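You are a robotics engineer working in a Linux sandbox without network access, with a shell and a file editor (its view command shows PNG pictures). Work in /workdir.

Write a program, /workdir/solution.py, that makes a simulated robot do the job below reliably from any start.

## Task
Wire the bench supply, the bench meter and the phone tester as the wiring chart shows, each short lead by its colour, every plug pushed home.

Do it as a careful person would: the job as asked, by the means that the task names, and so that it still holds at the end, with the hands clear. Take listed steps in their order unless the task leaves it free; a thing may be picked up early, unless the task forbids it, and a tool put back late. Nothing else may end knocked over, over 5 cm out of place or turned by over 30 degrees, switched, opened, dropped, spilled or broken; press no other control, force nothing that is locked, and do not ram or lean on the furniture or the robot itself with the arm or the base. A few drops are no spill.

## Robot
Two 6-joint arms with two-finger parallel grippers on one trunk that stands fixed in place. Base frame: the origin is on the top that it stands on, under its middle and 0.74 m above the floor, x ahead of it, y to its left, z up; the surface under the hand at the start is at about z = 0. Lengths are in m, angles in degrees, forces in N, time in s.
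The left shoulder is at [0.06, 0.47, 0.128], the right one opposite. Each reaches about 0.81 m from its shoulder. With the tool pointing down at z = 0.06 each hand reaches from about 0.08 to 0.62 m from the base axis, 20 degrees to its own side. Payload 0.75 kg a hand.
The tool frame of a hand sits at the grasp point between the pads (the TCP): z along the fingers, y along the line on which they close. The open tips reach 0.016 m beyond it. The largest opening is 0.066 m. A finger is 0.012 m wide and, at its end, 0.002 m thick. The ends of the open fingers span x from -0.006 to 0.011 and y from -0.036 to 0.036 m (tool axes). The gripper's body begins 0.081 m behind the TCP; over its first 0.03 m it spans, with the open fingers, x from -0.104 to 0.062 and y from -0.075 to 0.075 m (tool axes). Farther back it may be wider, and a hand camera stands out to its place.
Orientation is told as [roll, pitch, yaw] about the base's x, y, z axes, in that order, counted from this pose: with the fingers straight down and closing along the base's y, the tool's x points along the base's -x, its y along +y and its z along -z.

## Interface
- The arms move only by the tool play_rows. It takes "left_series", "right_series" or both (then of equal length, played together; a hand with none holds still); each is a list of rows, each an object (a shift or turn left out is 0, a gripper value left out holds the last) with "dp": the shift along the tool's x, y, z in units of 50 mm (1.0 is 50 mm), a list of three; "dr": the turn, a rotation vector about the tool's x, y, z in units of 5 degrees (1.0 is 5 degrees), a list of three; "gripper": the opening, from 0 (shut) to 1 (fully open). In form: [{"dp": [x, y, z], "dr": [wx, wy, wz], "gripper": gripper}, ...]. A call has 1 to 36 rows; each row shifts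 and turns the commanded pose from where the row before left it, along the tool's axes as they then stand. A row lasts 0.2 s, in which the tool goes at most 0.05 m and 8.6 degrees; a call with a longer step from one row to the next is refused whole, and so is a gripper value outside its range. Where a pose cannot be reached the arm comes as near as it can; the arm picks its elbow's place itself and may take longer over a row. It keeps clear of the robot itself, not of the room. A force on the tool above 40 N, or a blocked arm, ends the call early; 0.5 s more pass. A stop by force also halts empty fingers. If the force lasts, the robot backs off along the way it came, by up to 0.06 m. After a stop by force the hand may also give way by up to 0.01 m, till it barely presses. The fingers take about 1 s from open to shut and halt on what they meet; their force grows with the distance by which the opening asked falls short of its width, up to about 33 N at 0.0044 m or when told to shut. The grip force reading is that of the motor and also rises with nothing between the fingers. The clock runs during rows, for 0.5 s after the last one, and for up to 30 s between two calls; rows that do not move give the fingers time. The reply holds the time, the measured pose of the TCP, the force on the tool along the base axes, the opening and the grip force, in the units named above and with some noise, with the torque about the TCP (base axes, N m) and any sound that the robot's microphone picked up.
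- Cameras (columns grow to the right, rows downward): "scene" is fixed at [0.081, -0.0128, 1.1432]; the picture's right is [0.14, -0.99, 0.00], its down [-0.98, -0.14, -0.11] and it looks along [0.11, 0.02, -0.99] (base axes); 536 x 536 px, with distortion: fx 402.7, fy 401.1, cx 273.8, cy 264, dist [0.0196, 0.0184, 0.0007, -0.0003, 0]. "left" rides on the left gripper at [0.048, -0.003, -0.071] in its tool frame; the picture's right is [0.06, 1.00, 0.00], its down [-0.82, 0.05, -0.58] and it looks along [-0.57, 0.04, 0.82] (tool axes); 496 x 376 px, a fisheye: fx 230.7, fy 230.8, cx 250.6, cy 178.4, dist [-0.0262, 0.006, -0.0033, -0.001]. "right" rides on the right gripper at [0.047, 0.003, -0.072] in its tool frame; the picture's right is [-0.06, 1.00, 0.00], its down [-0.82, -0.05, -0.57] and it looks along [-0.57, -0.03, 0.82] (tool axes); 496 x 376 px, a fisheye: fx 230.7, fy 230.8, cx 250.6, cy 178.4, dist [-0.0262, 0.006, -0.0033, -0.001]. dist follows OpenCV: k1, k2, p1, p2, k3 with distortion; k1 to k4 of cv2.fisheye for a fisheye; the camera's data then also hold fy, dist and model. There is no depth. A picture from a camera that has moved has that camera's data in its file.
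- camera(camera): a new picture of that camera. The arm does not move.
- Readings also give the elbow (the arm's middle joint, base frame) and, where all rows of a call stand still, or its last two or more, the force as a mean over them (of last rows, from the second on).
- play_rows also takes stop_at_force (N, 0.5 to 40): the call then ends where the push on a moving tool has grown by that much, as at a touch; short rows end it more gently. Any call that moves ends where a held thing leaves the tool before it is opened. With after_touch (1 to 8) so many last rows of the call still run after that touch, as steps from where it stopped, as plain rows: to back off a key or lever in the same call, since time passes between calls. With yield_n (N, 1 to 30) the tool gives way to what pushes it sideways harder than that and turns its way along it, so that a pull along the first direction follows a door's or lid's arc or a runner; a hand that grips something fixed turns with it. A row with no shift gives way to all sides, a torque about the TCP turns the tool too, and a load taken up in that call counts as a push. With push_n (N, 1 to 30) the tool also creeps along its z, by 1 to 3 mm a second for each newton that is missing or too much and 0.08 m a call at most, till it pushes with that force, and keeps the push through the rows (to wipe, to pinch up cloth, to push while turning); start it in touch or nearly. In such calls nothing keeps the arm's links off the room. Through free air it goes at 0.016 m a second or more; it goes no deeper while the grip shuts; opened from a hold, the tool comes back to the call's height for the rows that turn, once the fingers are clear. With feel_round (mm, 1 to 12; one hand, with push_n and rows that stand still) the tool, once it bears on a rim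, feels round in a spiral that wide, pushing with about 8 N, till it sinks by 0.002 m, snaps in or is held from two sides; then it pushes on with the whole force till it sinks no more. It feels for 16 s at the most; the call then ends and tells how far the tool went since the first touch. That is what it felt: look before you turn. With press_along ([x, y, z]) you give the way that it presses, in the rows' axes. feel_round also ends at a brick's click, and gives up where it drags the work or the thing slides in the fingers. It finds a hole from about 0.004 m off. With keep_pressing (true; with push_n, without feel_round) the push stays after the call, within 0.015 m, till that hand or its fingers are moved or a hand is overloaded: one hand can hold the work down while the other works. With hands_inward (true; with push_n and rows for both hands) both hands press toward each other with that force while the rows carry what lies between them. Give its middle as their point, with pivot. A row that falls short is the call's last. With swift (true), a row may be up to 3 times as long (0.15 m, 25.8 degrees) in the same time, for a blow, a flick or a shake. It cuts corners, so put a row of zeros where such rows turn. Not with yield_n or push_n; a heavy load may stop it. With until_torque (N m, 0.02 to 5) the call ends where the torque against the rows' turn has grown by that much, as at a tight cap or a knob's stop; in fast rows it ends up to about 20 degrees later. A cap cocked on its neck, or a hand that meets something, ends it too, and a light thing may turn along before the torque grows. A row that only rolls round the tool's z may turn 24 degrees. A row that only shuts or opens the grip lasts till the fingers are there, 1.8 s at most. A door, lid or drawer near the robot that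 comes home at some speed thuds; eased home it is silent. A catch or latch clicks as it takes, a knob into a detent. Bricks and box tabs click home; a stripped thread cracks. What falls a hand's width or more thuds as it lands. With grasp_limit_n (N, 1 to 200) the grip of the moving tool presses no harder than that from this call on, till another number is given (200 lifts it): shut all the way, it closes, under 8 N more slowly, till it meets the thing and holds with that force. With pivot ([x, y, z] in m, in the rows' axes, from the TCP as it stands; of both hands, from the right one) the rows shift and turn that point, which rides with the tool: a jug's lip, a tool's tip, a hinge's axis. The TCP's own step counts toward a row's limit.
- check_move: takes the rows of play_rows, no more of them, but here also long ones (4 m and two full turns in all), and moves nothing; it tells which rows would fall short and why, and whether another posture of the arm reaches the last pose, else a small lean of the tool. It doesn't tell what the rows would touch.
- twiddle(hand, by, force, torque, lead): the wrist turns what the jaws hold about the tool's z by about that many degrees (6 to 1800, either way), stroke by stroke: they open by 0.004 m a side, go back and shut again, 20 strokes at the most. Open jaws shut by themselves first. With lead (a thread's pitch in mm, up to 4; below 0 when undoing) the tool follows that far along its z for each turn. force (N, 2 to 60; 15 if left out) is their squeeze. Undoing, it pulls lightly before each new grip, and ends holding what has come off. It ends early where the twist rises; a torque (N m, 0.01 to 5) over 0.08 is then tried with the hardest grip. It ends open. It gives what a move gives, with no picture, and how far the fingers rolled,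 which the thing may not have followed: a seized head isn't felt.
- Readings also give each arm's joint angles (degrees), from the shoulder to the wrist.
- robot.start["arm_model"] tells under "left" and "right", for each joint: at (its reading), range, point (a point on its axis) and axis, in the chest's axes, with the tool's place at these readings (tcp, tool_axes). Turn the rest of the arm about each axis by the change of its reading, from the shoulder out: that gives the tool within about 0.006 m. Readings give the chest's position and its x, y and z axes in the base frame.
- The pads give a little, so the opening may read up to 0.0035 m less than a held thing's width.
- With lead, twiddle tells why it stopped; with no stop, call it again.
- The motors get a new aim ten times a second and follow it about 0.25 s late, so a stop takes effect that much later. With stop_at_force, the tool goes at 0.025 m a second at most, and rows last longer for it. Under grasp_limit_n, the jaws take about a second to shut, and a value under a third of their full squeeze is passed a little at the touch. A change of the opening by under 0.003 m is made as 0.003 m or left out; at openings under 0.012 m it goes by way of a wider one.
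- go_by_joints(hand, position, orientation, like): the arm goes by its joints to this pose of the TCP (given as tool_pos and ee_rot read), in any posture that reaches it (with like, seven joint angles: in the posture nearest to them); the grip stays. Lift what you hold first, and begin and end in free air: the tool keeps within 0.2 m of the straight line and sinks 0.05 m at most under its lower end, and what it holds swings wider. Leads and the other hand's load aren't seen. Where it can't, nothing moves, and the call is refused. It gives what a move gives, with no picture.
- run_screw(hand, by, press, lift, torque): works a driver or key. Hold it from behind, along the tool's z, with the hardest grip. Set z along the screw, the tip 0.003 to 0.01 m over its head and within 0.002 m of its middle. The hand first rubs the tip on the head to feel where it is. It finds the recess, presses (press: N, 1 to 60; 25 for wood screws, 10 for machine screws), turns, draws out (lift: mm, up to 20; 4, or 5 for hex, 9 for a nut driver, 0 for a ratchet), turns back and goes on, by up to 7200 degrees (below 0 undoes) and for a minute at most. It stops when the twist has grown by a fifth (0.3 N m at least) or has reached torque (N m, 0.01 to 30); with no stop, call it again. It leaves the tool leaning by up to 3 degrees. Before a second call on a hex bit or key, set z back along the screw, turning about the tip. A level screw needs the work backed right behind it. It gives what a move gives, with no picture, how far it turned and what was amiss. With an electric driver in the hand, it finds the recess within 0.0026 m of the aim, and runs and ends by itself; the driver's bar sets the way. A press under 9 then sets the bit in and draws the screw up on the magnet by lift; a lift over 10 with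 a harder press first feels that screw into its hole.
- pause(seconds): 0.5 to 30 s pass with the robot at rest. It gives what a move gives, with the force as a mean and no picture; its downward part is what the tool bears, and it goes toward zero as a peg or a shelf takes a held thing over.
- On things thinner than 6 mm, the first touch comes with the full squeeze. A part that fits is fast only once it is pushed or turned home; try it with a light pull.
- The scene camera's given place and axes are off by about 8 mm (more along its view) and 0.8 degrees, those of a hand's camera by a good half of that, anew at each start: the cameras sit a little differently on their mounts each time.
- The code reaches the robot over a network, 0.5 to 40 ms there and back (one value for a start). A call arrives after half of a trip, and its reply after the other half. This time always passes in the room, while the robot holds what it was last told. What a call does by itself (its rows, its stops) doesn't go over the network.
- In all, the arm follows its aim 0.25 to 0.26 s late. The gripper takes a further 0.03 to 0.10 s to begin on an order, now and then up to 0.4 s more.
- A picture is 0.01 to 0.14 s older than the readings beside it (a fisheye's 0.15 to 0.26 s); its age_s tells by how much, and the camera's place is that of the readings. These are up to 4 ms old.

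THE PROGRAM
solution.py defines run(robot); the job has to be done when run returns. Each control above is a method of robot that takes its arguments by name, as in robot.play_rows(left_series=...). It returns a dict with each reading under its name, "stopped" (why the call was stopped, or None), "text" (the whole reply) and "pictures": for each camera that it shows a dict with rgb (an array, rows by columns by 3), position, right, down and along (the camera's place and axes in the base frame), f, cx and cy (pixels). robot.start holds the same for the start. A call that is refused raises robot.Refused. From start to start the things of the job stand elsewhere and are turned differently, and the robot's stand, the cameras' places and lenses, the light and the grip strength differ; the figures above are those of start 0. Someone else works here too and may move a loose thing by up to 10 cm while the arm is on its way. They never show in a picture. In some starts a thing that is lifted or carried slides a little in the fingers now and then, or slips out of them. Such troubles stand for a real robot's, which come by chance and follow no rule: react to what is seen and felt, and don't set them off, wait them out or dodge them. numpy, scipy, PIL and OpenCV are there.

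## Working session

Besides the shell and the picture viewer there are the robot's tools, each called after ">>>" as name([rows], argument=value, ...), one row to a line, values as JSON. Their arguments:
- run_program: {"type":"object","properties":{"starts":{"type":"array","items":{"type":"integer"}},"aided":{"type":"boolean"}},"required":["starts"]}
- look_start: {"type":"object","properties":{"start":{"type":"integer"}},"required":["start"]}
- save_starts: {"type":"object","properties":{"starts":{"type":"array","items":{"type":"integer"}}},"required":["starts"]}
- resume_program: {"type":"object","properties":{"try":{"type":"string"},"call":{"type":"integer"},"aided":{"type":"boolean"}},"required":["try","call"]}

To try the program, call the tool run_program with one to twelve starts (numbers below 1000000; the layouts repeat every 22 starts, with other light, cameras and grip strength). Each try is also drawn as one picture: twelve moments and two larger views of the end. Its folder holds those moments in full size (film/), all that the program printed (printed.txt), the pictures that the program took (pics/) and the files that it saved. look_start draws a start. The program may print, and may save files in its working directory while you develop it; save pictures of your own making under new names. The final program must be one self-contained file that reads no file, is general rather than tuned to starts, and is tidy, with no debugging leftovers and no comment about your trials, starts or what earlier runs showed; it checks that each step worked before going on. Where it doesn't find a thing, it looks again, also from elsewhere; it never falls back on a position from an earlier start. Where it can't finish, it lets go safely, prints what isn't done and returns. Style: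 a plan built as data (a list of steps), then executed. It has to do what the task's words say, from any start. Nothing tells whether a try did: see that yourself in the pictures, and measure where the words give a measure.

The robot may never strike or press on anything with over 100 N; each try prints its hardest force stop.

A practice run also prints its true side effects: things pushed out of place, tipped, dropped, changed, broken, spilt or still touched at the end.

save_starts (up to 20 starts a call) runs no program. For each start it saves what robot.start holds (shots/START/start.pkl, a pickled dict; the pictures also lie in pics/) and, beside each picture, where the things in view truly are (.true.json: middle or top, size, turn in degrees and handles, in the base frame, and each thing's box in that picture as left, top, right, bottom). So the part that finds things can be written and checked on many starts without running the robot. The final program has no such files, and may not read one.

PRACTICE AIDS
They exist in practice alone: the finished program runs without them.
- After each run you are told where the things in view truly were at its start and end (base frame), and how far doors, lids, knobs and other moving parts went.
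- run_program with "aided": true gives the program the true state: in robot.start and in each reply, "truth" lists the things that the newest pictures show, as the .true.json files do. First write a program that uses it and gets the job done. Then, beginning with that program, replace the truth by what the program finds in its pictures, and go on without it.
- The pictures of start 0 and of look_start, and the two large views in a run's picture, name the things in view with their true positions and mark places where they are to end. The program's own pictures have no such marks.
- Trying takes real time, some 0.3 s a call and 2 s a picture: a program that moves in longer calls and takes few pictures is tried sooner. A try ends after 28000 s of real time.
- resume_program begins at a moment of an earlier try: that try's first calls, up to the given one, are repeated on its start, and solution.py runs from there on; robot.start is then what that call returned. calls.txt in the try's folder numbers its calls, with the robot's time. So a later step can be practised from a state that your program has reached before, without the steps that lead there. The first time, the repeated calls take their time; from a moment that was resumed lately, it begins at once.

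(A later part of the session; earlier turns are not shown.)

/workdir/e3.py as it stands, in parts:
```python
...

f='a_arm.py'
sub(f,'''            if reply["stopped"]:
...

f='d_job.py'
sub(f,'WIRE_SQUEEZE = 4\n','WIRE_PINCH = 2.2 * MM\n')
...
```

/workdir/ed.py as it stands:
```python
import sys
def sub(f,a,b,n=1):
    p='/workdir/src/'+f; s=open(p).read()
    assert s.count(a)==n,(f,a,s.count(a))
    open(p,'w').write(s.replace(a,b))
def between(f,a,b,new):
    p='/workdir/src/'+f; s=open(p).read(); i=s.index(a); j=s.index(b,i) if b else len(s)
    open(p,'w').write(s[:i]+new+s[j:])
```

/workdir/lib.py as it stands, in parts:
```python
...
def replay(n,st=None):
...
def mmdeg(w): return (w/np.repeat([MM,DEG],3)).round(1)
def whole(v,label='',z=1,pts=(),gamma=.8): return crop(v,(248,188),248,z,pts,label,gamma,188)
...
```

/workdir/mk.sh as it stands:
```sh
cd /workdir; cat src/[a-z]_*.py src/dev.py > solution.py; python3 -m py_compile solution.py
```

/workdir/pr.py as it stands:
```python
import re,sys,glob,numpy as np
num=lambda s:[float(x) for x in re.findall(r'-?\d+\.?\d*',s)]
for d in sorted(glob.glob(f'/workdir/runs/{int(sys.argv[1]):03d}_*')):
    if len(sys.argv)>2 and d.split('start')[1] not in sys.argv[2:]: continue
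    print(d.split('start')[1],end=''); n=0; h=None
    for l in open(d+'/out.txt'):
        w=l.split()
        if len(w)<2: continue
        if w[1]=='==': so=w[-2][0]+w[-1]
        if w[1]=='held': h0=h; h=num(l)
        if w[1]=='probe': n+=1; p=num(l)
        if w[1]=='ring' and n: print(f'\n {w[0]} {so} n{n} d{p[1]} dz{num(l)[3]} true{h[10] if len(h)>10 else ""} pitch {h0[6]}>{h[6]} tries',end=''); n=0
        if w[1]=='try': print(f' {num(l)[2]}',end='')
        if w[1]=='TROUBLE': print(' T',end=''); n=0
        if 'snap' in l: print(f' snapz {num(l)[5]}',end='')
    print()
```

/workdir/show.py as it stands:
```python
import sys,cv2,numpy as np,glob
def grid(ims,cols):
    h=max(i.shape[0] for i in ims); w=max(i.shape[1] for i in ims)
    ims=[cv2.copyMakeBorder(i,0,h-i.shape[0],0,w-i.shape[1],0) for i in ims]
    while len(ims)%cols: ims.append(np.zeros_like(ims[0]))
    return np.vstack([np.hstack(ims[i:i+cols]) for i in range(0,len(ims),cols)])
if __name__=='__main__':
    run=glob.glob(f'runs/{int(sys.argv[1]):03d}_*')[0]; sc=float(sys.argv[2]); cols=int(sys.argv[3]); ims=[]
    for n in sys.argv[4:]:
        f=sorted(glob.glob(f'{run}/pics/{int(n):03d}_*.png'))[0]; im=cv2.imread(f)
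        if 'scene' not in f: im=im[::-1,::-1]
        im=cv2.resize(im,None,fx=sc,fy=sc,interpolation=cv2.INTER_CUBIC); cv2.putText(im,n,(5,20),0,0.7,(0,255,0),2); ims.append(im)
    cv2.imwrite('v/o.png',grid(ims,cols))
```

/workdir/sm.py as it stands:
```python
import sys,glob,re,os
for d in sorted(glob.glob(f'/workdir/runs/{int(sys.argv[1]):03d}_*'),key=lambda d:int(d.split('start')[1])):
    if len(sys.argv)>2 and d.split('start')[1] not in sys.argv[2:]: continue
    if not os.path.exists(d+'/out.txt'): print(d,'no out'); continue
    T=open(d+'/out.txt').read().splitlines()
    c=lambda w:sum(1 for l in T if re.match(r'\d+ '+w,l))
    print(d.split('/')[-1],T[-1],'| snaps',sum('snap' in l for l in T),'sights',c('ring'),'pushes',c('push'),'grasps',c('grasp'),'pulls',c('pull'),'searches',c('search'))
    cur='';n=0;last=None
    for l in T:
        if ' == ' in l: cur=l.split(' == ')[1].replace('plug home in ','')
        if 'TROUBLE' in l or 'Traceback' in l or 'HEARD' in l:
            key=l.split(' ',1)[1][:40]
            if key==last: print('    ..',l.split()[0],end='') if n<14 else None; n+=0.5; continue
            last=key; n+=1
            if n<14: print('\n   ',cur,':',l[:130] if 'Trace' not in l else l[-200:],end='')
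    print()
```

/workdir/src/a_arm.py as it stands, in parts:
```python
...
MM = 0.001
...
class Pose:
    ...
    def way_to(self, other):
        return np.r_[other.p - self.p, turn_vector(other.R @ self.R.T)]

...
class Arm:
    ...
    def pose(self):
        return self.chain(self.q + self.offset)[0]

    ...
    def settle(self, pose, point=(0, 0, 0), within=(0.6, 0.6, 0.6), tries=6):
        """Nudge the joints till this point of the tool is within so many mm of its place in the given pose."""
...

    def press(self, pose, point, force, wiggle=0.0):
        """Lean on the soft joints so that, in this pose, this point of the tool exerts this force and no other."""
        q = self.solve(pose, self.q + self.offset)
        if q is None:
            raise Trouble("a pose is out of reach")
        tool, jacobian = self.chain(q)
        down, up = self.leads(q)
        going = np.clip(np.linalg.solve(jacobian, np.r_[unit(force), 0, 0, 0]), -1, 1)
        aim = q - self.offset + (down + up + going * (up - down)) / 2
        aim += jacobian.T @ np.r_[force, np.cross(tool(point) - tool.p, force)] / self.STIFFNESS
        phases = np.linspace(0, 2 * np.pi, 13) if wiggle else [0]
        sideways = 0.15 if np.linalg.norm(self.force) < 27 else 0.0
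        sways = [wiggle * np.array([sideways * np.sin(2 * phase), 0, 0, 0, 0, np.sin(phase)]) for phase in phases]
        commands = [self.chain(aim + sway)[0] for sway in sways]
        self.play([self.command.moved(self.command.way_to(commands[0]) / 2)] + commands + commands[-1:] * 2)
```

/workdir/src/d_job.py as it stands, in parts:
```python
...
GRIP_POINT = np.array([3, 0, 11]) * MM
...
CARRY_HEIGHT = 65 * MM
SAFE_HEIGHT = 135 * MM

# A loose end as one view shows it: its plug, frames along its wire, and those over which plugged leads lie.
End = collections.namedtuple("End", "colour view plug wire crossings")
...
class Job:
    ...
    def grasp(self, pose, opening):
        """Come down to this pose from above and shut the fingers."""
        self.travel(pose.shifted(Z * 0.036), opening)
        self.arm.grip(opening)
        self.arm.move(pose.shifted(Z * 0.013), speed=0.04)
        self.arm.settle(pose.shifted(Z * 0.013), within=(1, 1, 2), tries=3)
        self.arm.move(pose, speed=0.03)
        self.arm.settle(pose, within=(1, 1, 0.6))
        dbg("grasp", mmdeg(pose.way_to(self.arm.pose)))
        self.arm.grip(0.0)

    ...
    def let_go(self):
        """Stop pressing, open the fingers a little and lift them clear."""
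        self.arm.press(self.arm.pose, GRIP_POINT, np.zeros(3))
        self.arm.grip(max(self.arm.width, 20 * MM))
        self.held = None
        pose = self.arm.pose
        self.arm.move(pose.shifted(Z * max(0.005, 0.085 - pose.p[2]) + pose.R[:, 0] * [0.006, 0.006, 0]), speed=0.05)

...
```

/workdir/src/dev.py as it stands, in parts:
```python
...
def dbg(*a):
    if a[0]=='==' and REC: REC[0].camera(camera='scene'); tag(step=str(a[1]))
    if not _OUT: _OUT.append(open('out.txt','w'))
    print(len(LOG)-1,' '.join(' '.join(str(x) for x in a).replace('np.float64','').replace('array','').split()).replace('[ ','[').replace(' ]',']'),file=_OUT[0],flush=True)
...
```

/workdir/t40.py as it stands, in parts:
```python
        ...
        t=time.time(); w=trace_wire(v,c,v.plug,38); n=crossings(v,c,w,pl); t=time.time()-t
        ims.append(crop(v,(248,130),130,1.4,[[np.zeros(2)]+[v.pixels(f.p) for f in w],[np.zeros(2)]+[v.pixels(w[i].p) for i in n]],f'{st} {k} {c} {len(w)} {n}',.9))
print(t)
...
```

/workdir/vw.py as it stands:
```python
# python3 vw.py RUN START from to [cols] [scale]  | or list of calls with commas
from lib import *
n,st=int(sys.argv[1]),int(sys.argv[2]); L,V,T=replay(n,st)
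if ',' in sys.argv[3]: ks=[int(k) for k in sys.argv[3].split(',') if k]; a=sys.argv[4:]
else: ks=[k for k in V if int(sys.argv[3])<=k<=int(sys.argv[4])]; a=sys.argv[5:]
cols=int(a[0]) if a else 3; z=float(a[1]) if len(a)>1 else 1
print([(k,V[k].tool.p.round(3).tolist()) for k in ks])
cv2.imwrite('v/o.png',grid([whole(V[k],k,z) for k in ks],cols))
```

View /workdir/v/o.png

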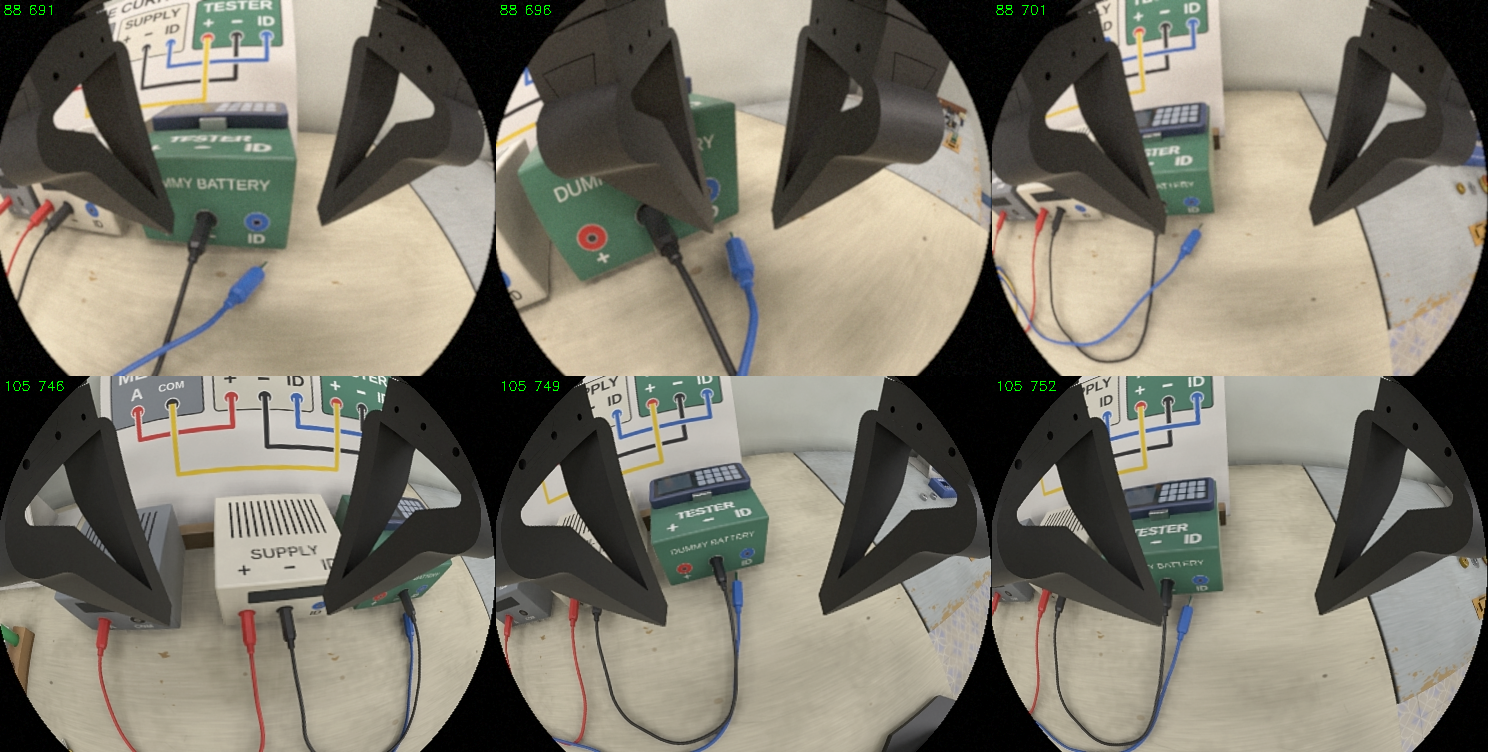

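```bash
cd /workdir && python3 - <<'E'
from ed import *
sub('a_arm.py','''    def press(self, pose, point, force, wiggle=0.0):''','''    def relax(self):
        """Stop leaning on whatever the hand touches."""
        self.press(self.pose, np.zeros(3), np.zeros(3))

    def press(self, pose, point, force, wiggle=0.0):''')
sub('d_job.py','''        self.arm.press(self.arm.pose, GRIP_POINT, np.zeros(3))
''','''        self.arm.relax()
''')
sub('d_job.py','''        self.arm.settle(pose, within=(1, 1, 0.6))
        dbg("grasp", mmdeg(pose.way_to(self.arm.pose)))
''','''        if self.arm.force[2] < BEARING_FORCE:
            self.arm.settle(pose, within=(1, 1, 0.6))
        dbg("grasp", mmdeg(pose.way_to(self.arm.pose)), self.arm.force[2])
        if self.arm.force[2] >= BEARING_FORCE:
            self.arm.relax()
''')
sub('d_job.py','''SAFE_HEIGHT = 135 * MM
''','''SAFE_HEIGHT = 135 * MM
BEARING_FORCE = 12.0
''')
E
sh mk.sh
```

```text
(no output)
```

>>> run_program(starts=[89,104,88,105,107,95,90,91,114,115,118,119])

```text
start 89: the program ran to its end; ended at 1408 s after 1000 calls; force stops 0; side effects: none; picture: runs/021_start89/film.png
truly, at the start (base frame, m): short yellow lead middle [0.171, 0.103, 0.003]; yellow test plug middle [0.291, 0.112, 0.006], turned -113.0 degrees; yellow test plug middle [0.247, 0.009, 0.006], turned -113.0 degrees; short blue lead middle [0.209, -0.039, 0.003]; blue test plug middle [0.333, -0.046, 0.006], turned -124.0 degrees; blue test plug middle [0.27, -0.139, 0.006], turned -124.0 degrees; short red lead middle [0.203, -0.214, 0.003]; red test plug middle [0.323, -0.199, 0.006], turned -110.0 degrees; red test plug middle [0.284, -0.304, 0.006], turned -110.0 degrees; short black lead middle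 [0.215, -0.297, 0.003]; black test plug middle [0.327, -0.254, 0.006], turned -97.0 degrees; black test plug middle [0.314, -0.365, 0.006], turned -97.0 degrees; teal sleeve middle [0.326, 0.485, 0.027], turned -78.0 degrees; power bank leaflet middle [0.575, 0.37, 0.133], turned -90.0 degrees; phone tester middle [0.461, -0.305, 0.047], turned -90.0 degrees; steel cradle middle [0.326, 0.37, 0.012], turned -90.0 degrees
truly, at the end (base frame, m): short yellow lead middle [0.307, -0.158, 0.029]; yellow test plug middle [0.395, -0.27, 0.032], turned -90.0 degrees; yellow test plug middle [0.395, -0.062, 0.032], turned 89.0 degrees; short blue lead middle [0.291, -0.277, 0.016]; blue test plug middle [0.395, -0.204, 0.032], turned -90.0 degrees; blue test plug middle [0.395, -0.34, 0.032], turned -90.0 degrees; short red lead middle [0.291, -0.081, 0.016]; red test plug middle [0.395, -0.022, 0.032], turned -90.0 degrees; red test plug middle [0.395, -0.134, 0.032], turned -90.0 degrees; short black lead middle [0.292, -0.238, 0.014]; black test plug middle [0.395, -0.169, 0.032], turned -90.0 degrees; black test plug middle [0.395, -0.305, 0.032], turned -90.0 degrees; teal sleeve middle [0.326, 0.485, 0.027], turned -78.0 degrees; power bank leaflet middle [0.575, 0.37, 0.133], turned -90.0 degrees; phone tester middle [0.462, -0.305, 0.047], turned -90.0 degrees; steel cradle middle [0.326, 0.37, 0.012], turned -90.0 degrees
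All four leads are wired as the chart shows, with every plug home.

start 104: the program ran to its end; ended at 1299 s after 920 calls; force stops 0; side effects: none; picture: runs/021_start104/film.png
truly, at the start (base frame, m): short yellow lead middle [0.153, 0.05, 0.003]; yellow test plug middle [0.253, 0.116, 0.006], turned -84.0 degrees; yellow test plug middle [0.264, 0.004, 0.006], turned -84.0 degrees; short blue lead middle [0.181, -0.084, 0.003]; blue test plug middle [0.299, -0.056, 0.006], turned -104.0 degrees; blue test plug middle [0.271, -0.165, 0.006], turned -104.0 degrees; short red lead middle [0.241, -0.21, 0.003]; red test plug middle [0.357, -0.176, 0.006], turned -102.0 degrees; red test plug middle [0.334, -0.286, 0.006], turned -101.0 degrees; short black lead middle [0.13, -0.232, 0.003]; black test plug middle [0.251, -0.244, 0.006], turned -123.0 degrees; black test plug middle [0.189, -0.337, 0.006], turned -123.0 degrees; teal sleeve middle [0.326, 0.485, 0.027], turned -78.0 degrees; phone tester middle [0.461, -0.305, 0.047], turned -90.0 degrees; black cell shell middle [0.221, 0.48, 0.018], turned -82.0 degrees; steel cradle middle [0.326, 0.37, 0.012], turned -90.0 degrees
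truly, at the end (base frame, m): short yellow lead middle [0.3, -0.164, 0.021]; yellow test plug middle [0.395, -0.055, 0.032], turned -90.0 degrees; yellow test plug middle [0.395, -0.27, 0.032], turned -90.0 degrees; short blue lead middle [0.292, -0.265, 0.023]; blue test plug middle [0.395, -0.205, 0.032], turned -10.0 degrees; blue test plug middle [0.395, -0.34, 0.032], turned 90.0 degrees; short red lead middle [0.291, -0.078, 0.015]; red test plug middle [0.395, -0.015, 0.032], turned -90.0 degrees; red test plug middle [0.395, -0.135, 0.032], turned -90.0 degrees; short black lead middle [0.292, -0.237, 0.016]; black test plug middle [0.395, -0.17, 0.032], turned -90.0 degrees; black test plug middle [0.395, -0.305, 0.032], turned -90.0 degrees; teal sleeve middle [0.326, 0.485, 0.027], turned -78.0 degrees; phone tester middle [0.462, -0.305, 0.047], turned -90.0 degrees; black cell shell middle [0.221, 0.48, 0.018], turned -82.0 degrees; steel cradle middle [0.326, 0.37, 0.012], turned -90.0 degrees
All four leads are wired as the chart shows, with every plug home.

start 88: the program ran to its end; ended at 1412 s after 985 calls; force stops 0; side effects: none; picture: runs/021_start88/film.png
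truly, at the start (base frame, m): short yellow lead middle [0.249, -0.005, 0.003]; yellow test plug middle [0.36, 0.031, 0.006], turned -99.0 degrees; yellow test plug middle [0.348, -0.081, 0.006], turned -101.0 degrees; short blue lead middle [0.225, -0.106, 0.003]; blue test plug middle [0.322, -0.034, 0.006], turned -80.0 degrees; blue test plug middle [0.339, -0.145, 0.006], turned -82.0 degrees; short red lead middle [0.189, -0.166, 0.004]; red test plug middle [0.297, -0.112, 0.006], turned -91.0 degrees; red test plug middle [0.295, -0.224, 0.006], turned -91.0 degrees; short black lead middle [0.229, -0.289, 0.003]; black test plug middle [0.349, -0.289, 0.006], turned -118.0 degrees; black test plug middle [0.297, -0.389, 0.006], turned -118.0 degrees; teal sleeve middle [0.326, 0.485, 0.027], turned -78.0 degrees; black cell shell middle [0.221, 0.48, 0.018], turned -82.0 degrees; steel cradle middle [0.326, 0.37, 0.012], turned -90.0 degrees; phone tester middle [0.455, -0.312, 0.047], turned -89.0 degrees
truly, at the end (base frame, m): short yellow lead middle [0.321, -0.157, 0.032]; yellow test plug middle [0.395, -0.055, 0.032], turned 90.0 degrees; yellow test plug middle [0.393, -0.248, 0.032], turned -102.0 degrees; short blue lead middle [0.285, -0.237, 0.016]; blue test plug middle [0.395, -0.205, 0.032], turned -90.0 degrees; blue test plug middle [0.379, -0.317, 0.032], turned -102.0 degrees; short red lead middle [0.29, -0.079, 0.018]; red test plug middle [0.395, -0.015, 0.032], turned -90.0 degrees; red test plug middle [0.395, -0.135, 0.032], turned -90.0 degrees; short black lead middle [0.286, -0.216, 0.016]; black test plug middle [0.395, -0.17, 0.032], turned -90.0 degrees; black test plug middle [0.386, -0.283, 0.032], turned -102.0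 degrees; teal sleeve middle [0.326, 0.485, 0.027], turned -78.0 degrees; black cell shell middle [0.221, 0.48, 0.018], turned -82.0 degrees; steel cradle middle [0.326, 0.37, 0.012], turned -90.0 degrees; phone tester middle [0.451, -0.296, 0.047], turned -102.0 degrees
All four leads are wired as the chart shows, with every plug home.

start 105: the program ran to its end; ended at 1382 s after 973 calls; force stops 0; side effects: none; picture: runs/021_start105/film.png
truly, at the start (base frame, m): short yellow lead middle [0.147, -0.021, 0.003]; yellow test plug middle [0.253, 0.037, 0.006], turned -89.0 degrees; yellow test plug middle [0.255, -0.075, 0.006], turned -89.0 degrees; short blue lead middle [0.167, -0.14, 0.003]; blue test plug middle [0.29, -0.121, 0.006], turned -108.0 degrees; blue test plug middle [0.247, -0.229, 0.006], turned -107.0 degrees; short red lead middle [0.213, -0.233, 0.003]; red test plug middle [0.312, -0.167, 0.006], turned -86.0 degrees; red test plug middle [0.326, -0.278, 0.006], turned -85.0 degrees; short black lead middle [0.272, -0.503, 0.003]; black test plug middle [0.347, -0.408, 0.006], turned -66.0 degrees; black test plug middle [0.392, -0.511, 0.006], turned -66.0 degrees; teal sleeve middle [0.326, 0.485, 0.027], turned -78.0 degrees; power bank leaflet middle [0.575, 0.37, 0.133], turned -90.0 degrees; phone tester middle [0.445, -0.309, 0.047], turned -94.0 degrees; steel cradle middle [0.326, 0.37, 0.012], turned -90.0 degrees
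truly, at the end (base frame, m): short yellow lead middle [0.308, -0.152, 0.02]; yellow test plug middle [0.395, -0.027, 0.032], turned -90.0 degrees; yellow test plug middle [0.395, -0.277, 0.032], turned -90.0 degrees; short blue lead middle [0.361, -0.26, 0.026]; blue test plug middle [0.395, -0.205, 0.032], turned 90.0 degrees; blue test plug middle [0.395, -0.347, 0.032], turned 90.0 degrees; short red lead middle [0.293, -0.06, 0.015]; red test plug middle [0.395, 0.013, 0.032], turned -90.0 degrees; red test plug middle [0.395, -0.135, 0.032], turned -90.0 degrees; short black lead middle [0.292, -0.241, 0.015]; black test plug middle [0.395, -0.17, 0.032], turned -90.0 degrees; black test plug middle [0.395, -0.312, 0.032], turned -90.0 degrees; teal sleeve middle [0.326, 0.485, 0.027], turned -78.0 degrees; power bank leaflet middle [0.575, 0.37, 0.133], turned -90.0 degrees; phone tester middle [0.462, -0.312, 0.047], turned -90.0 degrees; steel cradle middle [0.326, 0.37, 0.012], turned -90.0 degrees
All four leads are wired as the chart shows, with every plug home.

start 107: the program ran to its end; ended at 1478 s after 1001 calls; force stops 0; side effects: none; picture: runs/021_start107/film.png
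truly, at the start (base frame, m): short yellow lead middle [0.21, -0.003, 0.003]; yellow test plug middle [0.327, 0.021, 0.006], turned -105.0 degrees; yellow test plug middle [0.298, -0.087, 0.006], turned -108.0 degrees; short blue lead middle [0.203, -0.06, 0.003]; blue test plug middle [0.317, -0.021, 0.006], turned -99.0 degrees; blue test plug middle [0.3, -0.132, 0.006], turned -99.0 degrees; short red lead middle [0.197, -0.195, 0.003]; red test plug middle [0.317, -0.187, 0.006], turned -114.0 degrees; red test plug middle [0.272, -0.29, 0.006], turned -114.0 degrees; short black lead middle [0.211, -0.281, 0.003]; black test plug middle [0.326, -0.244, 0.006], turned -100.0 degrees; black test plug middle [0.307, -0.355, 0.006], turned -100.0 degrees; teal sleeve middle [0.326, 0.485, 0.027], turned -78.0 degrees; black cell shell middle [0.221, 0.48, 0.018], turned -82.0 degrees; steel cradle middle [0.326, 0.37, 0.012], turned -90.0 degrees; orange button middle [0.211, 0.37, 0.006], turned -90.0 degrees
truly, at the end (base frame, m): short yellow lead middle [0.298, -0.166, 0.022]; yellow test plug middle [0.395, -0.064, 0.032], turned -91.0 degrees; yellow test plug middle [0.395, -0.269, 0.032], turned -90.0 degrees; short blue lead middle [0.293, -0.262, 0.019]; blue test plug middle [0.395, -0.206, 0.032], turned -90.0 degrees; blue test plug middle [0.395, -0.339, 0.032], turned -91.0 degrees; short red lead middle [0.291, -0.08, 0.016]; red test plug middle [0.395, -0.024, 0.032], turned -90.0 degrees; red test plug middle [0.395, -0.136, 0.032], turned -90.0 degrees; short black lead middle [0.292, -0.235, 0.015]; black test plug middle [0.395, -0.171, 0.032], turned -90.0 degrees; black test plug middle [0.395, -0.304, 0.032], turned -90.0 degrees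; teal sleeve middle [0.326, 0.485, 0.027], turned -78.0 degrees; black cell shell middle [0.221, 0.48, 0.018], turned -82.0 degrees; steel cradle middle [0.326, 0.37, 0.012], turned -90.0 degrees; orange button middle [0.211, 0.37, 0.006], turned -90.0 degrees
All four leads are wired as the chart shows, with every plug home.

start 95: the program ran to its end; ended at 1426 s after 1008 calls; force stops 0; side effects: none; picture: runs/021_start95/film.png
truly, at the start (base frame, m): short yellow lead middle [0.194, 0.017, 0.003]; yellow test plug middle [0.314, 0.028, 0.006], turned -113.0 degrees; yellow test plug middle [0.271, -0.076, 0.006], turned -113.0 degrees; short blue lead middle [0.183, -0.197, 0.003]; blue test plug middle [0.281, -0.127, 0.006], turned -82.0 degrees; blue test plug middle [0.296, -0.238, 0.006], turned -83.0 degrees; short red lead middle [0.201, -0.26, 0.003]; red test plug middle [0.29, -0.177, 0.006], turned -72.0 degrees; red test plug middle [0.318, -0.286, 0.006], turned -76.0 degrees; short black lead middle [0.312, -0.464, 0.003]; black test plug middle [0.416, -0.402, 0.006], turned -87.0 degrees; black test plug middle [0.422, -0.514, 0.006], turned -87.0 degrees; teal sleeve middle [0.326, 0.485, 0.027], turned -78.0 degrees; power bank leaflet middle [0.575, 0.37, 0.133], turned -90.0 degrees; phone tester middle [0.46, -0.309, 0.047], turned -88.0 degrees; steel cradle middle [0.326, 0.37, 0.012], turned -90.0 degrees
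truly, at the end (base frame, m): short yellow lead middle [0.299, -0.169, 0.02]; yellow test plug middle [0.395, -0.064, 0.032], turned -90.0 degrees; yellow test plug middle [0.395, -0.273, 0.032], turned -90.0 degrees; short blue lead middle [0.297, -0.255, 0.015]; blue test plug middle [0.395, -0.206, 0.032], turned -91.0 degrees; blue test plug middle [0.395, -0.343, 0.032], turned -90.0 degrees; short red lead middle [0.342, -0.134, 0.03]; red test plug middle [0.395, -0.024, 0.032], turned -89.0 degrees; red test plug middle [0.395, -0.136, 0.032], turned -90.0 degrees; short black lead middle [0.294, -0.242, 0.011]; black test plug middle [0.395, -0.171, 0.032], turned -90.0 degrees; black test plug middle [0.395, -0.308, 0.032], turned -90.0 degrees; teal sleeve middle [0.326, 0.485, 0.027], turned -78.0 degrees; power bank leaflet middle [0.575, 0.37, 0.133], turned -90.0 degrees; phone tester middle [0.462, -0.308, 0.047], turned -90.0 degrees; steel cradle middle [0.326, 0.37, 0.012], turned -90.0 degrees
All four leads are wired as the chart shows, with every plug home.

start 90: the program ran to its end; ended at 1472 s after 1043 calls; force stops 0; side effects: none; picture: runs/021_start90/film.png
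truly, at the start (base frame, m): short yellow lead middle [0.221, 0.036, 0.003]; yellow test plug middle [0.309, 0.118, 0.006], turned -75.0 degrees; yellow test plug middle [0.338, 0.009, 0.006], turned -75.0 degrees; short blue lead middle [0.214, -0.1, 0.003]; blue test plug middle [0.32, -0.042, 0.006], turned -89.0 degrees; blue test plug middle [0.322, -0.154, 0.006], turned -89.0 degrees; short red lead middle [0.197, -0.246, 0.003]; red test plug middle [0.307, -0.197, 0.006], turned -94.0 degrees; red test plug middle [0.299, -0.309, 0.006], turned -94.0 degrees; short black lead middle [0.226, -0.33, 0.003]; black test plug middle [0.334, -0.276, 0.006], turned -91.0 degrees; black test plug middle [0.332, -0.388, 0.006], turned -91.0 degrees; teal sleeve middle [0.326, 0.485, 0.027], turned -78.0 degrees; black cell shell middle [0.221, 0.48, 0.018], turned -82.0 degrees; phone tester middle [0.44, -0.307, 0.047], turned -92.0 degrees; steel cradle middle [0.326, 0.37, 0.012], turned -90.0 degrees
truly, at the end (base frame, m): short yellow lead middle [0.3, -0.158, 0.024]; yellow test plug middle [0.395, -0.059, 0.032], turned -90.0 degrees; yellow test plug middle [0.395, -0.271, 0.032], turned -90.0 degrees; short blue lead middle [0.301, -0.284, 0.029]; blue test plug middle [0.395, -0.205, 0.032], turned 90.0 degrees; blue test plug middle [0.395, -0.341, 0.032], turned -91.0 degrees; short red lead middle [0.291, -0.084, 0.018]; red test plug middle [0.395, -0.019, 0.032], turned -90.0 degrees; red test plug middle [0.395, -0.135, 0.032], turned -90.0 degrees; short black lead middle [0.292, -0.237, 0.016]; black test plug middle [0.395, -0.17, 0.032], turned -90.0 degrees; black test plug middle [0.395, -0.306, 0.032], turned -90.0 degrees; teal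 sleeve middle [0.326, 0.485, 0.027], turned -78.0 degrees; black cell shell middle [0.221, 0.48, 0.018], turned -82.0 degrees; steel cradle middle [0.326, 0.37, 0.012], turned -90.0 degrees; phone tester middle [0.462, -0.306, 0.047], turned -90.0 degrees
All four leads are wired as the chart shows, with every plug home.

start 91: the program ran to its end; ended at 1374 s after 971 calls; force stops 0; side effects: none; picture: runs/021_start91/film.png
truly, at the start (base frame, m): short yellow lead middle [0.135, -0.087, 0.003]; yellow test plug middle [0.242, -0.033, 0.006], turned -91.0 degrees; yellow test plug middle [0.242, -0.145, 0.006], turned -91.0 degrees; short blue lead middle [0.241, -0.165, 0.003]; blue test plug middle [0.344, -0.102, 0.006], turned -86.0 degrees; blue test plug middle [0.351, -0.214, 0.006], turned -86.0 degrees; short red lead middle [0.241, -0.313, 0.003]; red test plug middle [0.342, -0.247, 0.006], turned -85.0 degrees; red test plug middle [0.353, -0.358, 0.006], turned -85.0 degrees; short black lead middle [0.308, -0.551, 0.003]; black test plug middle [0.383, -0.457, 0.006], turned -66.0 degrees; black test plug middle [0.428, -0.559, 0.006], turned -66.0 degrees; teal sleeve middle [0.326, 0.435, 0.027], turned -78.0 degrees; phone tester middle [0.458, -0.36, 0.047], turned -87.0 degrees; power bank leaflet middle [0.575, 0.32, 0.133], turned -90.0 degrees; steel cradle middle [0.326, 0.32, 0.012], turned -90.0 degrees
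truly, at the end (base frame, m): short yellow lead middle [0.301, -0.215, 0.02]; yellow test plug middle [0.395, -0.105, 0.032], turned -90.0 degrees; yellow test plug middle [0.395, -0.324, 0.032], turned -90.0 degrees; short blue lead middle [0.295, -0.313, 0.019]; blue test plug middle [0.395, -0.255, 0.032], turned -75.0 degrees; blue test plug middle [0.395, -0.394, 0.032], turned -90.0 degrees; short red lead middle [0.291, -0.123, 0.016]; red test plug middle [0.395, -0.065, 0.032], turned -90.0 degrees; red test plug middle [0.395, -0.185, 0.032], turned -90.0 degrees; short black lead middle [0.292, -0.291, 0.015]; black test plug middle [0.395, -0.22, 0.032], turned -90.0 degrees; black test plug middle [0.395, -0.359, 0.032], turned -90.0 degrees; teal sleeve middle [0.326, 0.435, 0.027], turned -78.0 degrees; phone tester middle [0.462, -0.359, 0.047], turned -90.0 degrees; power bank leaflet middle [0.575, 0.32, 0.133], turned -90.0 degrees; steel cradle middle [0.326, 0.32, 0.012], turned -90.0 degrees
All four leads are wired as the chart shows, with every plug home.

start 114: the program ran to its end; ended at 1244 s after 882 calls; force stops 0; side effects: none; picture: runs/021_start114/film.png
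truly, at the start (base frame, m): short yellow lead middle [0.159, -0.005, 0.003]; yellow test plug middle [0.274, 0.029, 0.006], turned -101.0 degrees; yellow test plug middle [0.253, -0.081, 0.006], turned -101.0 degrees; short blue lead middle [0.182, -0.219, 0.003]; blue test plug middle [0.271, -0.148, 0.006], turned -77.0 degrees; blue test plug middle [0.303, -0.248, 0.006], turned -82.0 degrees; short red lead middle [0.198, -0.262, 0.003]; red test plug middle [0.295, -0.189, 0.006], turned -81.0 degrees; red test plug middle [0.311, -0.3, 0.006], turned -79.0 degrees; short black lead middle [0.246, -0.477, 0.003]; black test plug middle [0.34, -0.401, 0.006], turned -79.0 degrees; black test plug middle [0.362, -0.511, 0.006], turned -79.0 degrees; teal sleeve middle [0.326, 0.485, 0.027], turned -78.0 degrees; power bank leaflet middle [0.575, 0.37, 0.133], turned -90.0 degrees; steel cradle middle [0.326, 0.37, 0.012], turned -90.0 degrees; black cell shell middle [0.221, 0.48, 0.018], turned -82.0 degrees
truly, at the end (base frame, m): short yellow lead middle [0.3, -0.163, 0.02]; yellow test plug middle [0.395, -0.056, 0.032], turned -91.0 degrees; yellow test plug middle [0.395, -0.27, 0.032], turned -90.0 degrees; short blue lead middle [0.291, -0.273, 0.017]; blue test plug middle [0.395, -0.205, 0.032], turned -90.0 degrees; blue test plug middle [0.395, -0.34, 0.032], turned -90.0 degrees; short red lead middle [0.291, -0.076, 0.015]; red test plug middle [0.395, -0.017, 0.032], turned -90.0 degrees; red test plug middle [0.395, -0.135, 0.032], turned -90.0 degrees; short black lead middle [0.292, -0.237, 0.015]; black test plug middle [0.395, -0.17, 0.032], turned -90.0 degrees; black test plug middle [0.395, -0.305, 0.032], turned -90.0 degrees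; teal sleeve middle [0.326, 0.485, 0.027], turned -78.0 degrees; power bank leaflet middle [0.575, 0.37, 0.133], turned -90.0 degrees; steel cradle middle [0.326, 0.37, 0.012], turned -90.0 degrees; black cell shell middle [0.221, 0.48, 0.018], turned -82.0 degrees
All four leads are wired as the chart shows, with every plug home.

start 115: the program ran to its end; ended at 1430 s after 1027 calls; force stops 0; side effects: none; picture: runs/021_start115/film.png
truly, at the start (base frame, m): short yellow lead middle [0.206, 0.006, 0.003]; yellow test plug middle [0.32, 0.046, 0.006], turned -98.0 degrees; yellow test plug middle [0.303, -0.065, 0.006], turned -98.0 degrees; short blue lead middle [0.237, -0.171, 0.003]; blue test plug middle [0.342, -0.112, 0.006], turned -88.0 degrees; blue test plug middle [0.346, -0.224, 0.006], turned -89.0 degrees; short red lead middle [0.225, -0.23, 0.003]; red test plug middle [0.338, -0.185, 0.006], turned -96.0 degrees; red test plug middle [0.325, -0.297, 0.006], turned -96.0 degrees; short black lead middle [0.11, -0.26, 0.003]; black test plug middle [0.23, -0.253, 0.006], turned -114.0 degrees; black test plug middle [0.184, -0.356, 0.006], turned -115.0 degrees; teal sleeve middle [0.326, 0.485, 0.027], turned -78.0 degrees; steel cradle middle [0.326, 0.37, 0.012], turned -90.0 degrees; power bank leaflet middle [0.575, 0.37, 0.133], turned -90.0 degrees; black cell shell middle [0.221, 0.48, 0.018], turned -82.0 degrees
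truly, at the end (base frame, m): short yellow lead middle [0.3, -0.163, 0.02]; yellow test plug middle [0.395, -0.056, 0.032], turned -90.0 degrees; yellow test plug middle [0.395, -0.27, 0.032], turned -90.0 degrees; short blue lead middle [0.291, -0.27, 0.016]; blue test plug middle [0.395, -0.205, 0.032], turned -90.0 degrees; blue test plug middle [0.395, -0.34, 0.032], turned -90.0 degrees; short red lead middle [0.291, -0.078, 0.015]; red test plug middle [0.395, -0.015, 0.032], turned -90.0 degrees; red test plug middle [0.395, -0.135, 0.032], turned -90.0 degrees; short black lead middle [0.292, -0.236, 0.016]; black test plug middle [0.395, -0.17, 0.032], turned -90.0 degrees; black test plug middle [0.395, -0.305, 0.032], turned -90.0 degrees; teal sleeve middle [0.326, 0.485, 0.027], turned -78.0 degrees; steel cradle middle [0.326, 0.37, 0.012], turned -90.0 degrees; power bank leaflet middle [0.575, 0.37, 0.133], turned -90.0 degrees; black cell shell middle [0.221, 0.48, 0.018], turned -82.0 degrees
All four leads are wired as the chart shows, with every plug home.

start 118: the program ran to its end; ended at 1396 s after 965 calls; force stops 0; side effects: none; picture: runs/021_start118/film.png
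truly, at the start (base frame, m): short yellow lead middle [0.16, -0.071, 0.003]; yellow test plug middle [0.23, 0.024, 0.006], turned -67.0 degrees; yellow test plug middle [0.283, -0.075, 0.006], turned -67.0 degrees; short blue lead middle [0.176, -0.06, 0.004]; blue test plug middle [0.305, -0.008, 0.006], turned -89.0 degrees; blue test plug middle [0.255, -0.145, 0.006], turned -102.0 degrees; short red lead middle [0.202, -0.204, 0.003]; red test plug middle [0.317, -0.17, 0.006], turned -101.0 degrees; red test plug middle [0.295, -0.28, 0.006], turned -101.0 degrees; short black lead middle [0.245, -0.461, 0.003]; black test plug middle [0.342, -0.39, 0.006], turned -81.0 degrees; black test plug middle [0.359, -0.5, 0.006], turned -81.0 degrees; teal sleeve middle [0.326, 0.485, 0.027], turned -78.0 degrees; power bank leaflet middle [0.575, 0.37, 0.133], turned -90.0 degrees; phone tester middle [0.461, -0.305, 0.047], turned -90.0 degrees; steel cradle middle [0.326, 0.37, 0.012], turned -90.0 degrees
truly, at the end (base frame, m): short yellow lead middle [0.301, -0.164, 0.02]; yellow test plug middle [0.395, -0.054, 0.032], turned -90.0 degrees; yellow test plug middle [0.395, -0.27, 0.032], turned -90.0 degrees; short blue lead middle [0.294, -0.255, 0.02]; blue test plug middle [0.395, -0.203, 0.032], turned -90.0 degrees; blue test plug middle [0.395, -0.34, 0.032], turned -90.0 degrees; short red lead middle [0.291, -0.082, 0.016]; red test plug middle [0.395, -0.014, 0.032], turned -90.0 degrees; red test plug middle [0.395, -0.133, 0.032], turned -90.0 degrees; short black lead middle [0.292, -0.237, 0.015]; black test plug middle [0.395, -0.168, 0.032], turned -90.0 degrees; black test plug middle [0.395, -0.305, 0.032], turned -90.0 degrees;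 teal sleeve middle [0.326, 0.485, 0.027], turned -78.0 degrees; power bank leaflet middle [0.575, 0.37, 0.133], turned -90.0 degrees; phone tester middle [0.462, -0.305, 0.047], turned -90.0 degrees; steel cradle middle [0.326, 0.37, 0.012], turned -90.0 degrees
All four leads are wired as the chart shows, with every plug home.

start 119: the program ran to its end; ended at 1337 s after 953 calls; force stops 1, the hardest at 40 N; side effects: none; picture: runs/021_start119/film.png
truly, at the start (base frame, m): short yellow lead middle [0.175, 0.086, 0.003]; yellow test plug middle [0.281, 0.143, 0.006], turned -89.0 degrees; yellow test plug middle [0.283, 0.031, 0.006], turned -89.0 degrees; short blue lead middle [0.202, -0.105, 0.003]; blue test plug middle [0.282, -0.012, 0.006], turned -68.0 degrees; blue test plug middle [0.319, -0.116, 0.006], turned -68.0 degrees; short red lead middle [0.187, -0.219, 0.004]; red test plug middle [0.299, -0.186, 0.006], turned -101.0 degrees; red test plug middle [0.285, -0.29, 0.006], turned -99.0 degrees; short black lead middle [0.248, -0.438, 0.003]; black test plug middle [0.314, -0.338, 0.006], turned -61.0 degrees; black test plug middle [0.369, -0.436, 0.006], turned -61.0 degrees; teal sleeve middle [0.326, 0.485, 0.027], turned -78.0 degrees; power bank leaflet middle [0.575, 0.37, 0.133], turned -90.0 degrees; steel cradle middle [0.326, 0.37, 0.012], turned -90.0 degrees; phone tester middle [0.461, -0.305, 0.047], turned -90.0 degrees
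truly, at the end (base frame, m): short yellow lead middle [0.302, -0.157, 0.021]; yellow test plug middle [0.395, -0.043, 0.032], turned -90.0 degrees; yellow test plug middle [0.395, -0.27, 0.032], turned -90.0 degrees; short blue lead middle [0.292, -0.267, 0.015]; blue test plug middle [0.395, -0.205, 0.032], turned -90.0 degrees; blue test plug middle [0.395, -0.34, 0.032], turned -90.0 degrees; short red lead middle [0.292, -0.07, 0.015]; red test plug middle [0.395, -0.003, 0.032], turned -90.0 degrees; red test plug middle [0.395, -0.135, 0.032], turned -90.0 degrees; short black lead middle [0.292, -0.236, 0.016]; black test plug middle [0.395, -0.17, 0.032], turned -90.0 degrees; black test plug middle [0.395, -0.305, 0.032], turned -90.0 degrees; teal sleeve middle [0.326, 0.485, 0.027], turned -78.0 degrees; power bank leaflet middle [0.575, 0.37, 0.133], turned -90.0 degrees; steel cradle middle [0.326, 0.37, 0.012], turned -90.0 degrees; phone tester middle [0.462, -0.305, 0.047], turned -90.0 degrees
All four leads are wired as the chart shows, with every plug home.
```

```bash
cd /workdir && cp -r src src_bak021 && python3 sm.py 21 | cut -c1-200 | grep -v '^$'; python3 pr.py 21 | awk '{ if (NF>14 || NF<3) print }' | cut -c1-160; cat sc.py
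```

```text
021_start88 985 END real s 1614 cpu 70 | snaps 8 sights 16 pushes 117 grasps 15 pulls 2 searches 20
021_start89 1000 END real s 1489 cpu 65 | snaps 8 sights 16 pushes 96 grasps 16 pulls 5 searches 17
021_start90 1043 END real s 1654 cpu 69 | snaps 8 sights 17 pushes 132 grasps 16 pulls 2 searches 17
    red meter A : 276 TROUBLE the red plug has slid in the fingers
021_start91 971 END real s 1455 cpu 61 | snaps 8 sights 16 pushes 101 grasps 15 pulls 2 searches 16
021_start95 1008 END real s 1550 cpu 64 | snaps 8 sights 18 pushes 110 grasps 15 pulls 1 searches 18
    black supply - : 437 TROUBLE a pose is out of reach
    black tester - : 595 TROUBLE the plug lies badly in the fingers
021_start104 920 END real s 1387 cpu 56 | snaps 8 sights 16 pushes 104 grasps 13 pulls 1 searches 18
021_start105 973 END real s 1563 cpu 61 | snaps 8 sights 16 pushes 124 grasps 15 pulls 1 searches 15
021_start107 1001 END real s 1620 cpu 71 | snaps 8 sights 16 pushes 128 grasps 16 pulls 2 searches 16
021_start114 882 END real s 1294 cpu 55 | snaps 8 sights 16 pushes 97 grasps 12 pulls 0 searches 14
021_start115 1027 END real s 1596 cpu 68 | snaps 8 sights 16 pushes 92 grasps 15 pulls 3 searches 16
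021_start118 965 END real s 1600 cpu 64 | snaps 8 sights 16 pushes 129 grasps 14 pulls 2 searches 18
021_start119 953 END real s 1573 cpu 57 | snaps 8 sights 16 pushes 132 grasps 14 pulls 0 searches 14
    blue tester ID : 568 TROUBLE the blue plug has slid in the fingers
    blue tester ID : 670 TROUBLE stopped in row 3 (right hand): the force on the tool passed its limit at 40 N (the readings are from after the stop); 
104
105
107
114
115
118
119
88
89
90 T
 825 t+ n3 d1.0 dz-1.3 true pitch -1.1>-1.0 tries 0.2 0.2 0.1 0.1 2.0 3.0 snapz -0.2
91
95
# python3 sc.py RUN starts(comma) step-indices(comma)  scene pictures at step beginnings
from lib import *
n=int(sys.argv[1]); ims=[]; z=float(sys.argv[4]) if len(sys.argv)>4 else 1.2
want=sys.argv[3].split(',')
for st in map(int,sys.argv[2].split(',')):
    L=loadlog(n,st); S=[(i,l) for i,l in enumerate(L) if 'step' in l]; U=[s for k,s in enumerate(S) if k==0 or s[1]['step']!=S[k-1][1]['step']]
    for w in want:
        if int(w)>=len(U): ims.append(np.zeros_like(ims[-1])); continue
        i,l=U[int(w)]; p=l['r']['pictures']['scene']; R=np.stack([p[k] for k in('right','down','along')],1)
        G=np.stack(np.broadcast_arrays(np.arange(.47,.03,-.0028/z)[:,None],np.arange(.17,-.55,-.0028/z)[None],0.),-1); c=(G-p['position'])@R
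        im=sample(p['rgb'][...,::-1].copy(),c[...,:2]/c[...,2:]*p['f']+[p['cx'],p['cy']],cv2.INTER_CUBIC)
        cv2.putText(im,f"{st} {i} {l['step'].replace('plug home in ','')[:20]}",(2,11),0,.4,(0,255,0),1); ims.append(im)
cv2.imwrite('v/o.png',grid(ims,len(want)*(2 if len(want)<3 else 1)))
```

```bash
cd /workdir && ls runs/021_start88/film | head -20; python3 - <<'E'
from lib import *
ims=[]
for st in (88,105,95,90):
    L,V,T=replay(21,st); ks=sorted(V); ims+=[whole(V[k],f'{st} {k}',.75) for k in (ks[-7],ks[-4],ks[-1])]
cv2.imwrite('v/o2.png',grid(ims,3))
E
python3 sc.py 21 88,105,95,90 2,5,7,9,11,14 1.15
```

```text
00_0s.png
01_63s.png
02_135s.png
03_267s.png
04_457s.png
05_618s.png
06_815s.png
07_1059s.png
08_1299s.png
09_1314s.png
10_1400s.png
11_1412s.png
```

View /workdir/v/o.png

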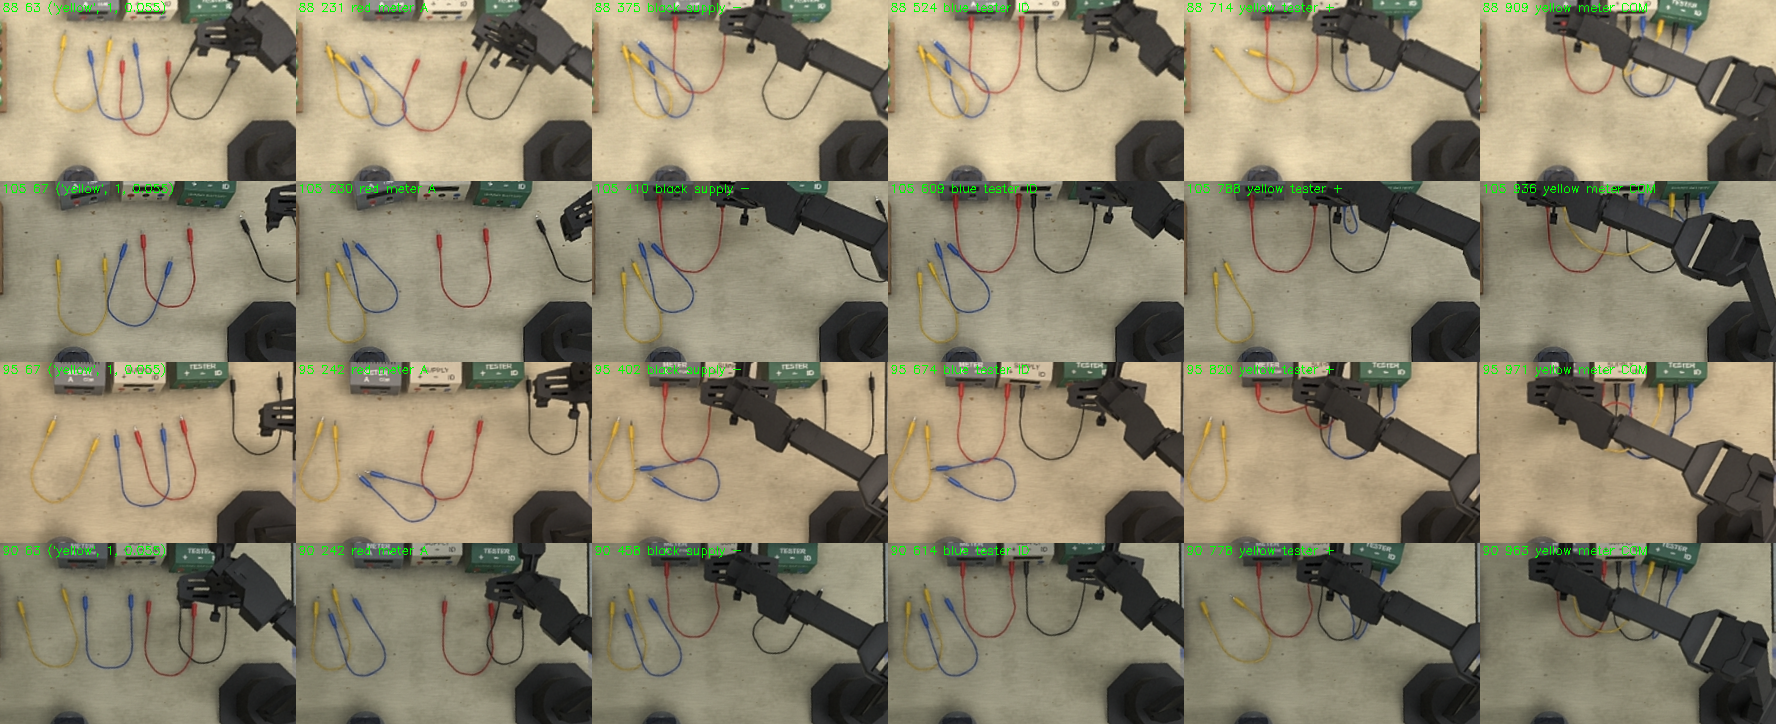

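```bash
cd /workdir && awk '$1>=714 && $1<=985' runs/021_start88/out.txt | grep -E '==|search|wire|pull|spot|examine|grips|front' | cut -c1-120; python3 vw.py 21 88 800 960 5 .72
```

```text
714 == yellow plug home in tester +
718 front tester [463.6 -307.6] 0.6
722 search yellow [([0.338, 0.112], 40), ([0.332, 0.029], 73)]
726 wire yellow 33 []
730 wire yellow 39 [34]
738 examine yellow 2 0.9 [331.3 29.8 5.9 -3.1 0.1 72.4]
738 grips 0 0.0
794 front tester [463.2 -307.8] 0.9
795 == yellow plug home in meter COM
799 front meter [461.3 -32.] -0.6
803 search yellow [([0.301, 0.017], 71)]
807 wire yellow 38 [28, 29]
807 pull yellow 35 136 False
811 spot yellow [0.301 0.017] 71 to [0.323 -0.047] 80
833 search yellow []
837 search yellow [([0.189, -0.112], 141)]
841 wire yellow 39 []
849 examine yellow 2 0.94 [188.7 -107.9 6.7 -6.1 -10.9 140.7]
849 grips 0 0.0
903 front meter [461.9 -32.9] -0.5
904 == red plug home in meter A
908 front meter [461.8 -32.6] -0.4
909 == yellow plug home in meter COM
913 front meter [461.9 -32.6] -0.4
914 == red plug home in supply +
918 front supply [462.5 -166.7] 0.3
919 == black plug home in supply -
923 front supply [462.4 -166.8] 0.2
924 == blue plug home in supply ID
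928 front supply [462.6 -166.8] 0.2
929 == yellow plug home in tester +
933 front tester [446.6 -291.3] -10.0
972 front tester [453. -293.1] -11.4
973 == black plug home in tester -
977 front tester [453.1 -293.1] -11.2
978 == blue plug home in tester ID
982 front tester [452.7 -293.3] -11.4
983 == hand clear
[(803, [0.304, 0.098, 0.156]), (807, [0.271, -0.067, 0.159]), (811, [0.302, -0.037, 0.162]), (833, [0.301, -0.062, 0.155]), (837, [0.278, 0.011, 0.156]), (841, [0.26, -0.167, 0.159]), (845, [0.202, -0.121, 0.087]), (849, [0.202, -0.115, 0.058]), (857, [0.224, -0.135, 0.077]), (862, [0.36, -0.052, 0.043]), (869, [0.36, -0.052, 0.043]), (903, [0.371, -0.031, 0.111]), (908, [0.372, -0.032, 0.111]), (913, [0.371, -0.032, 0.112]), (918, [0.373, -0.167, 0.108]), (923, [0.372, -0.167, 0.109]), (928, [0.372, -0.167, 0.11]), (933, [0.372, -0.309, 0.11])]
```

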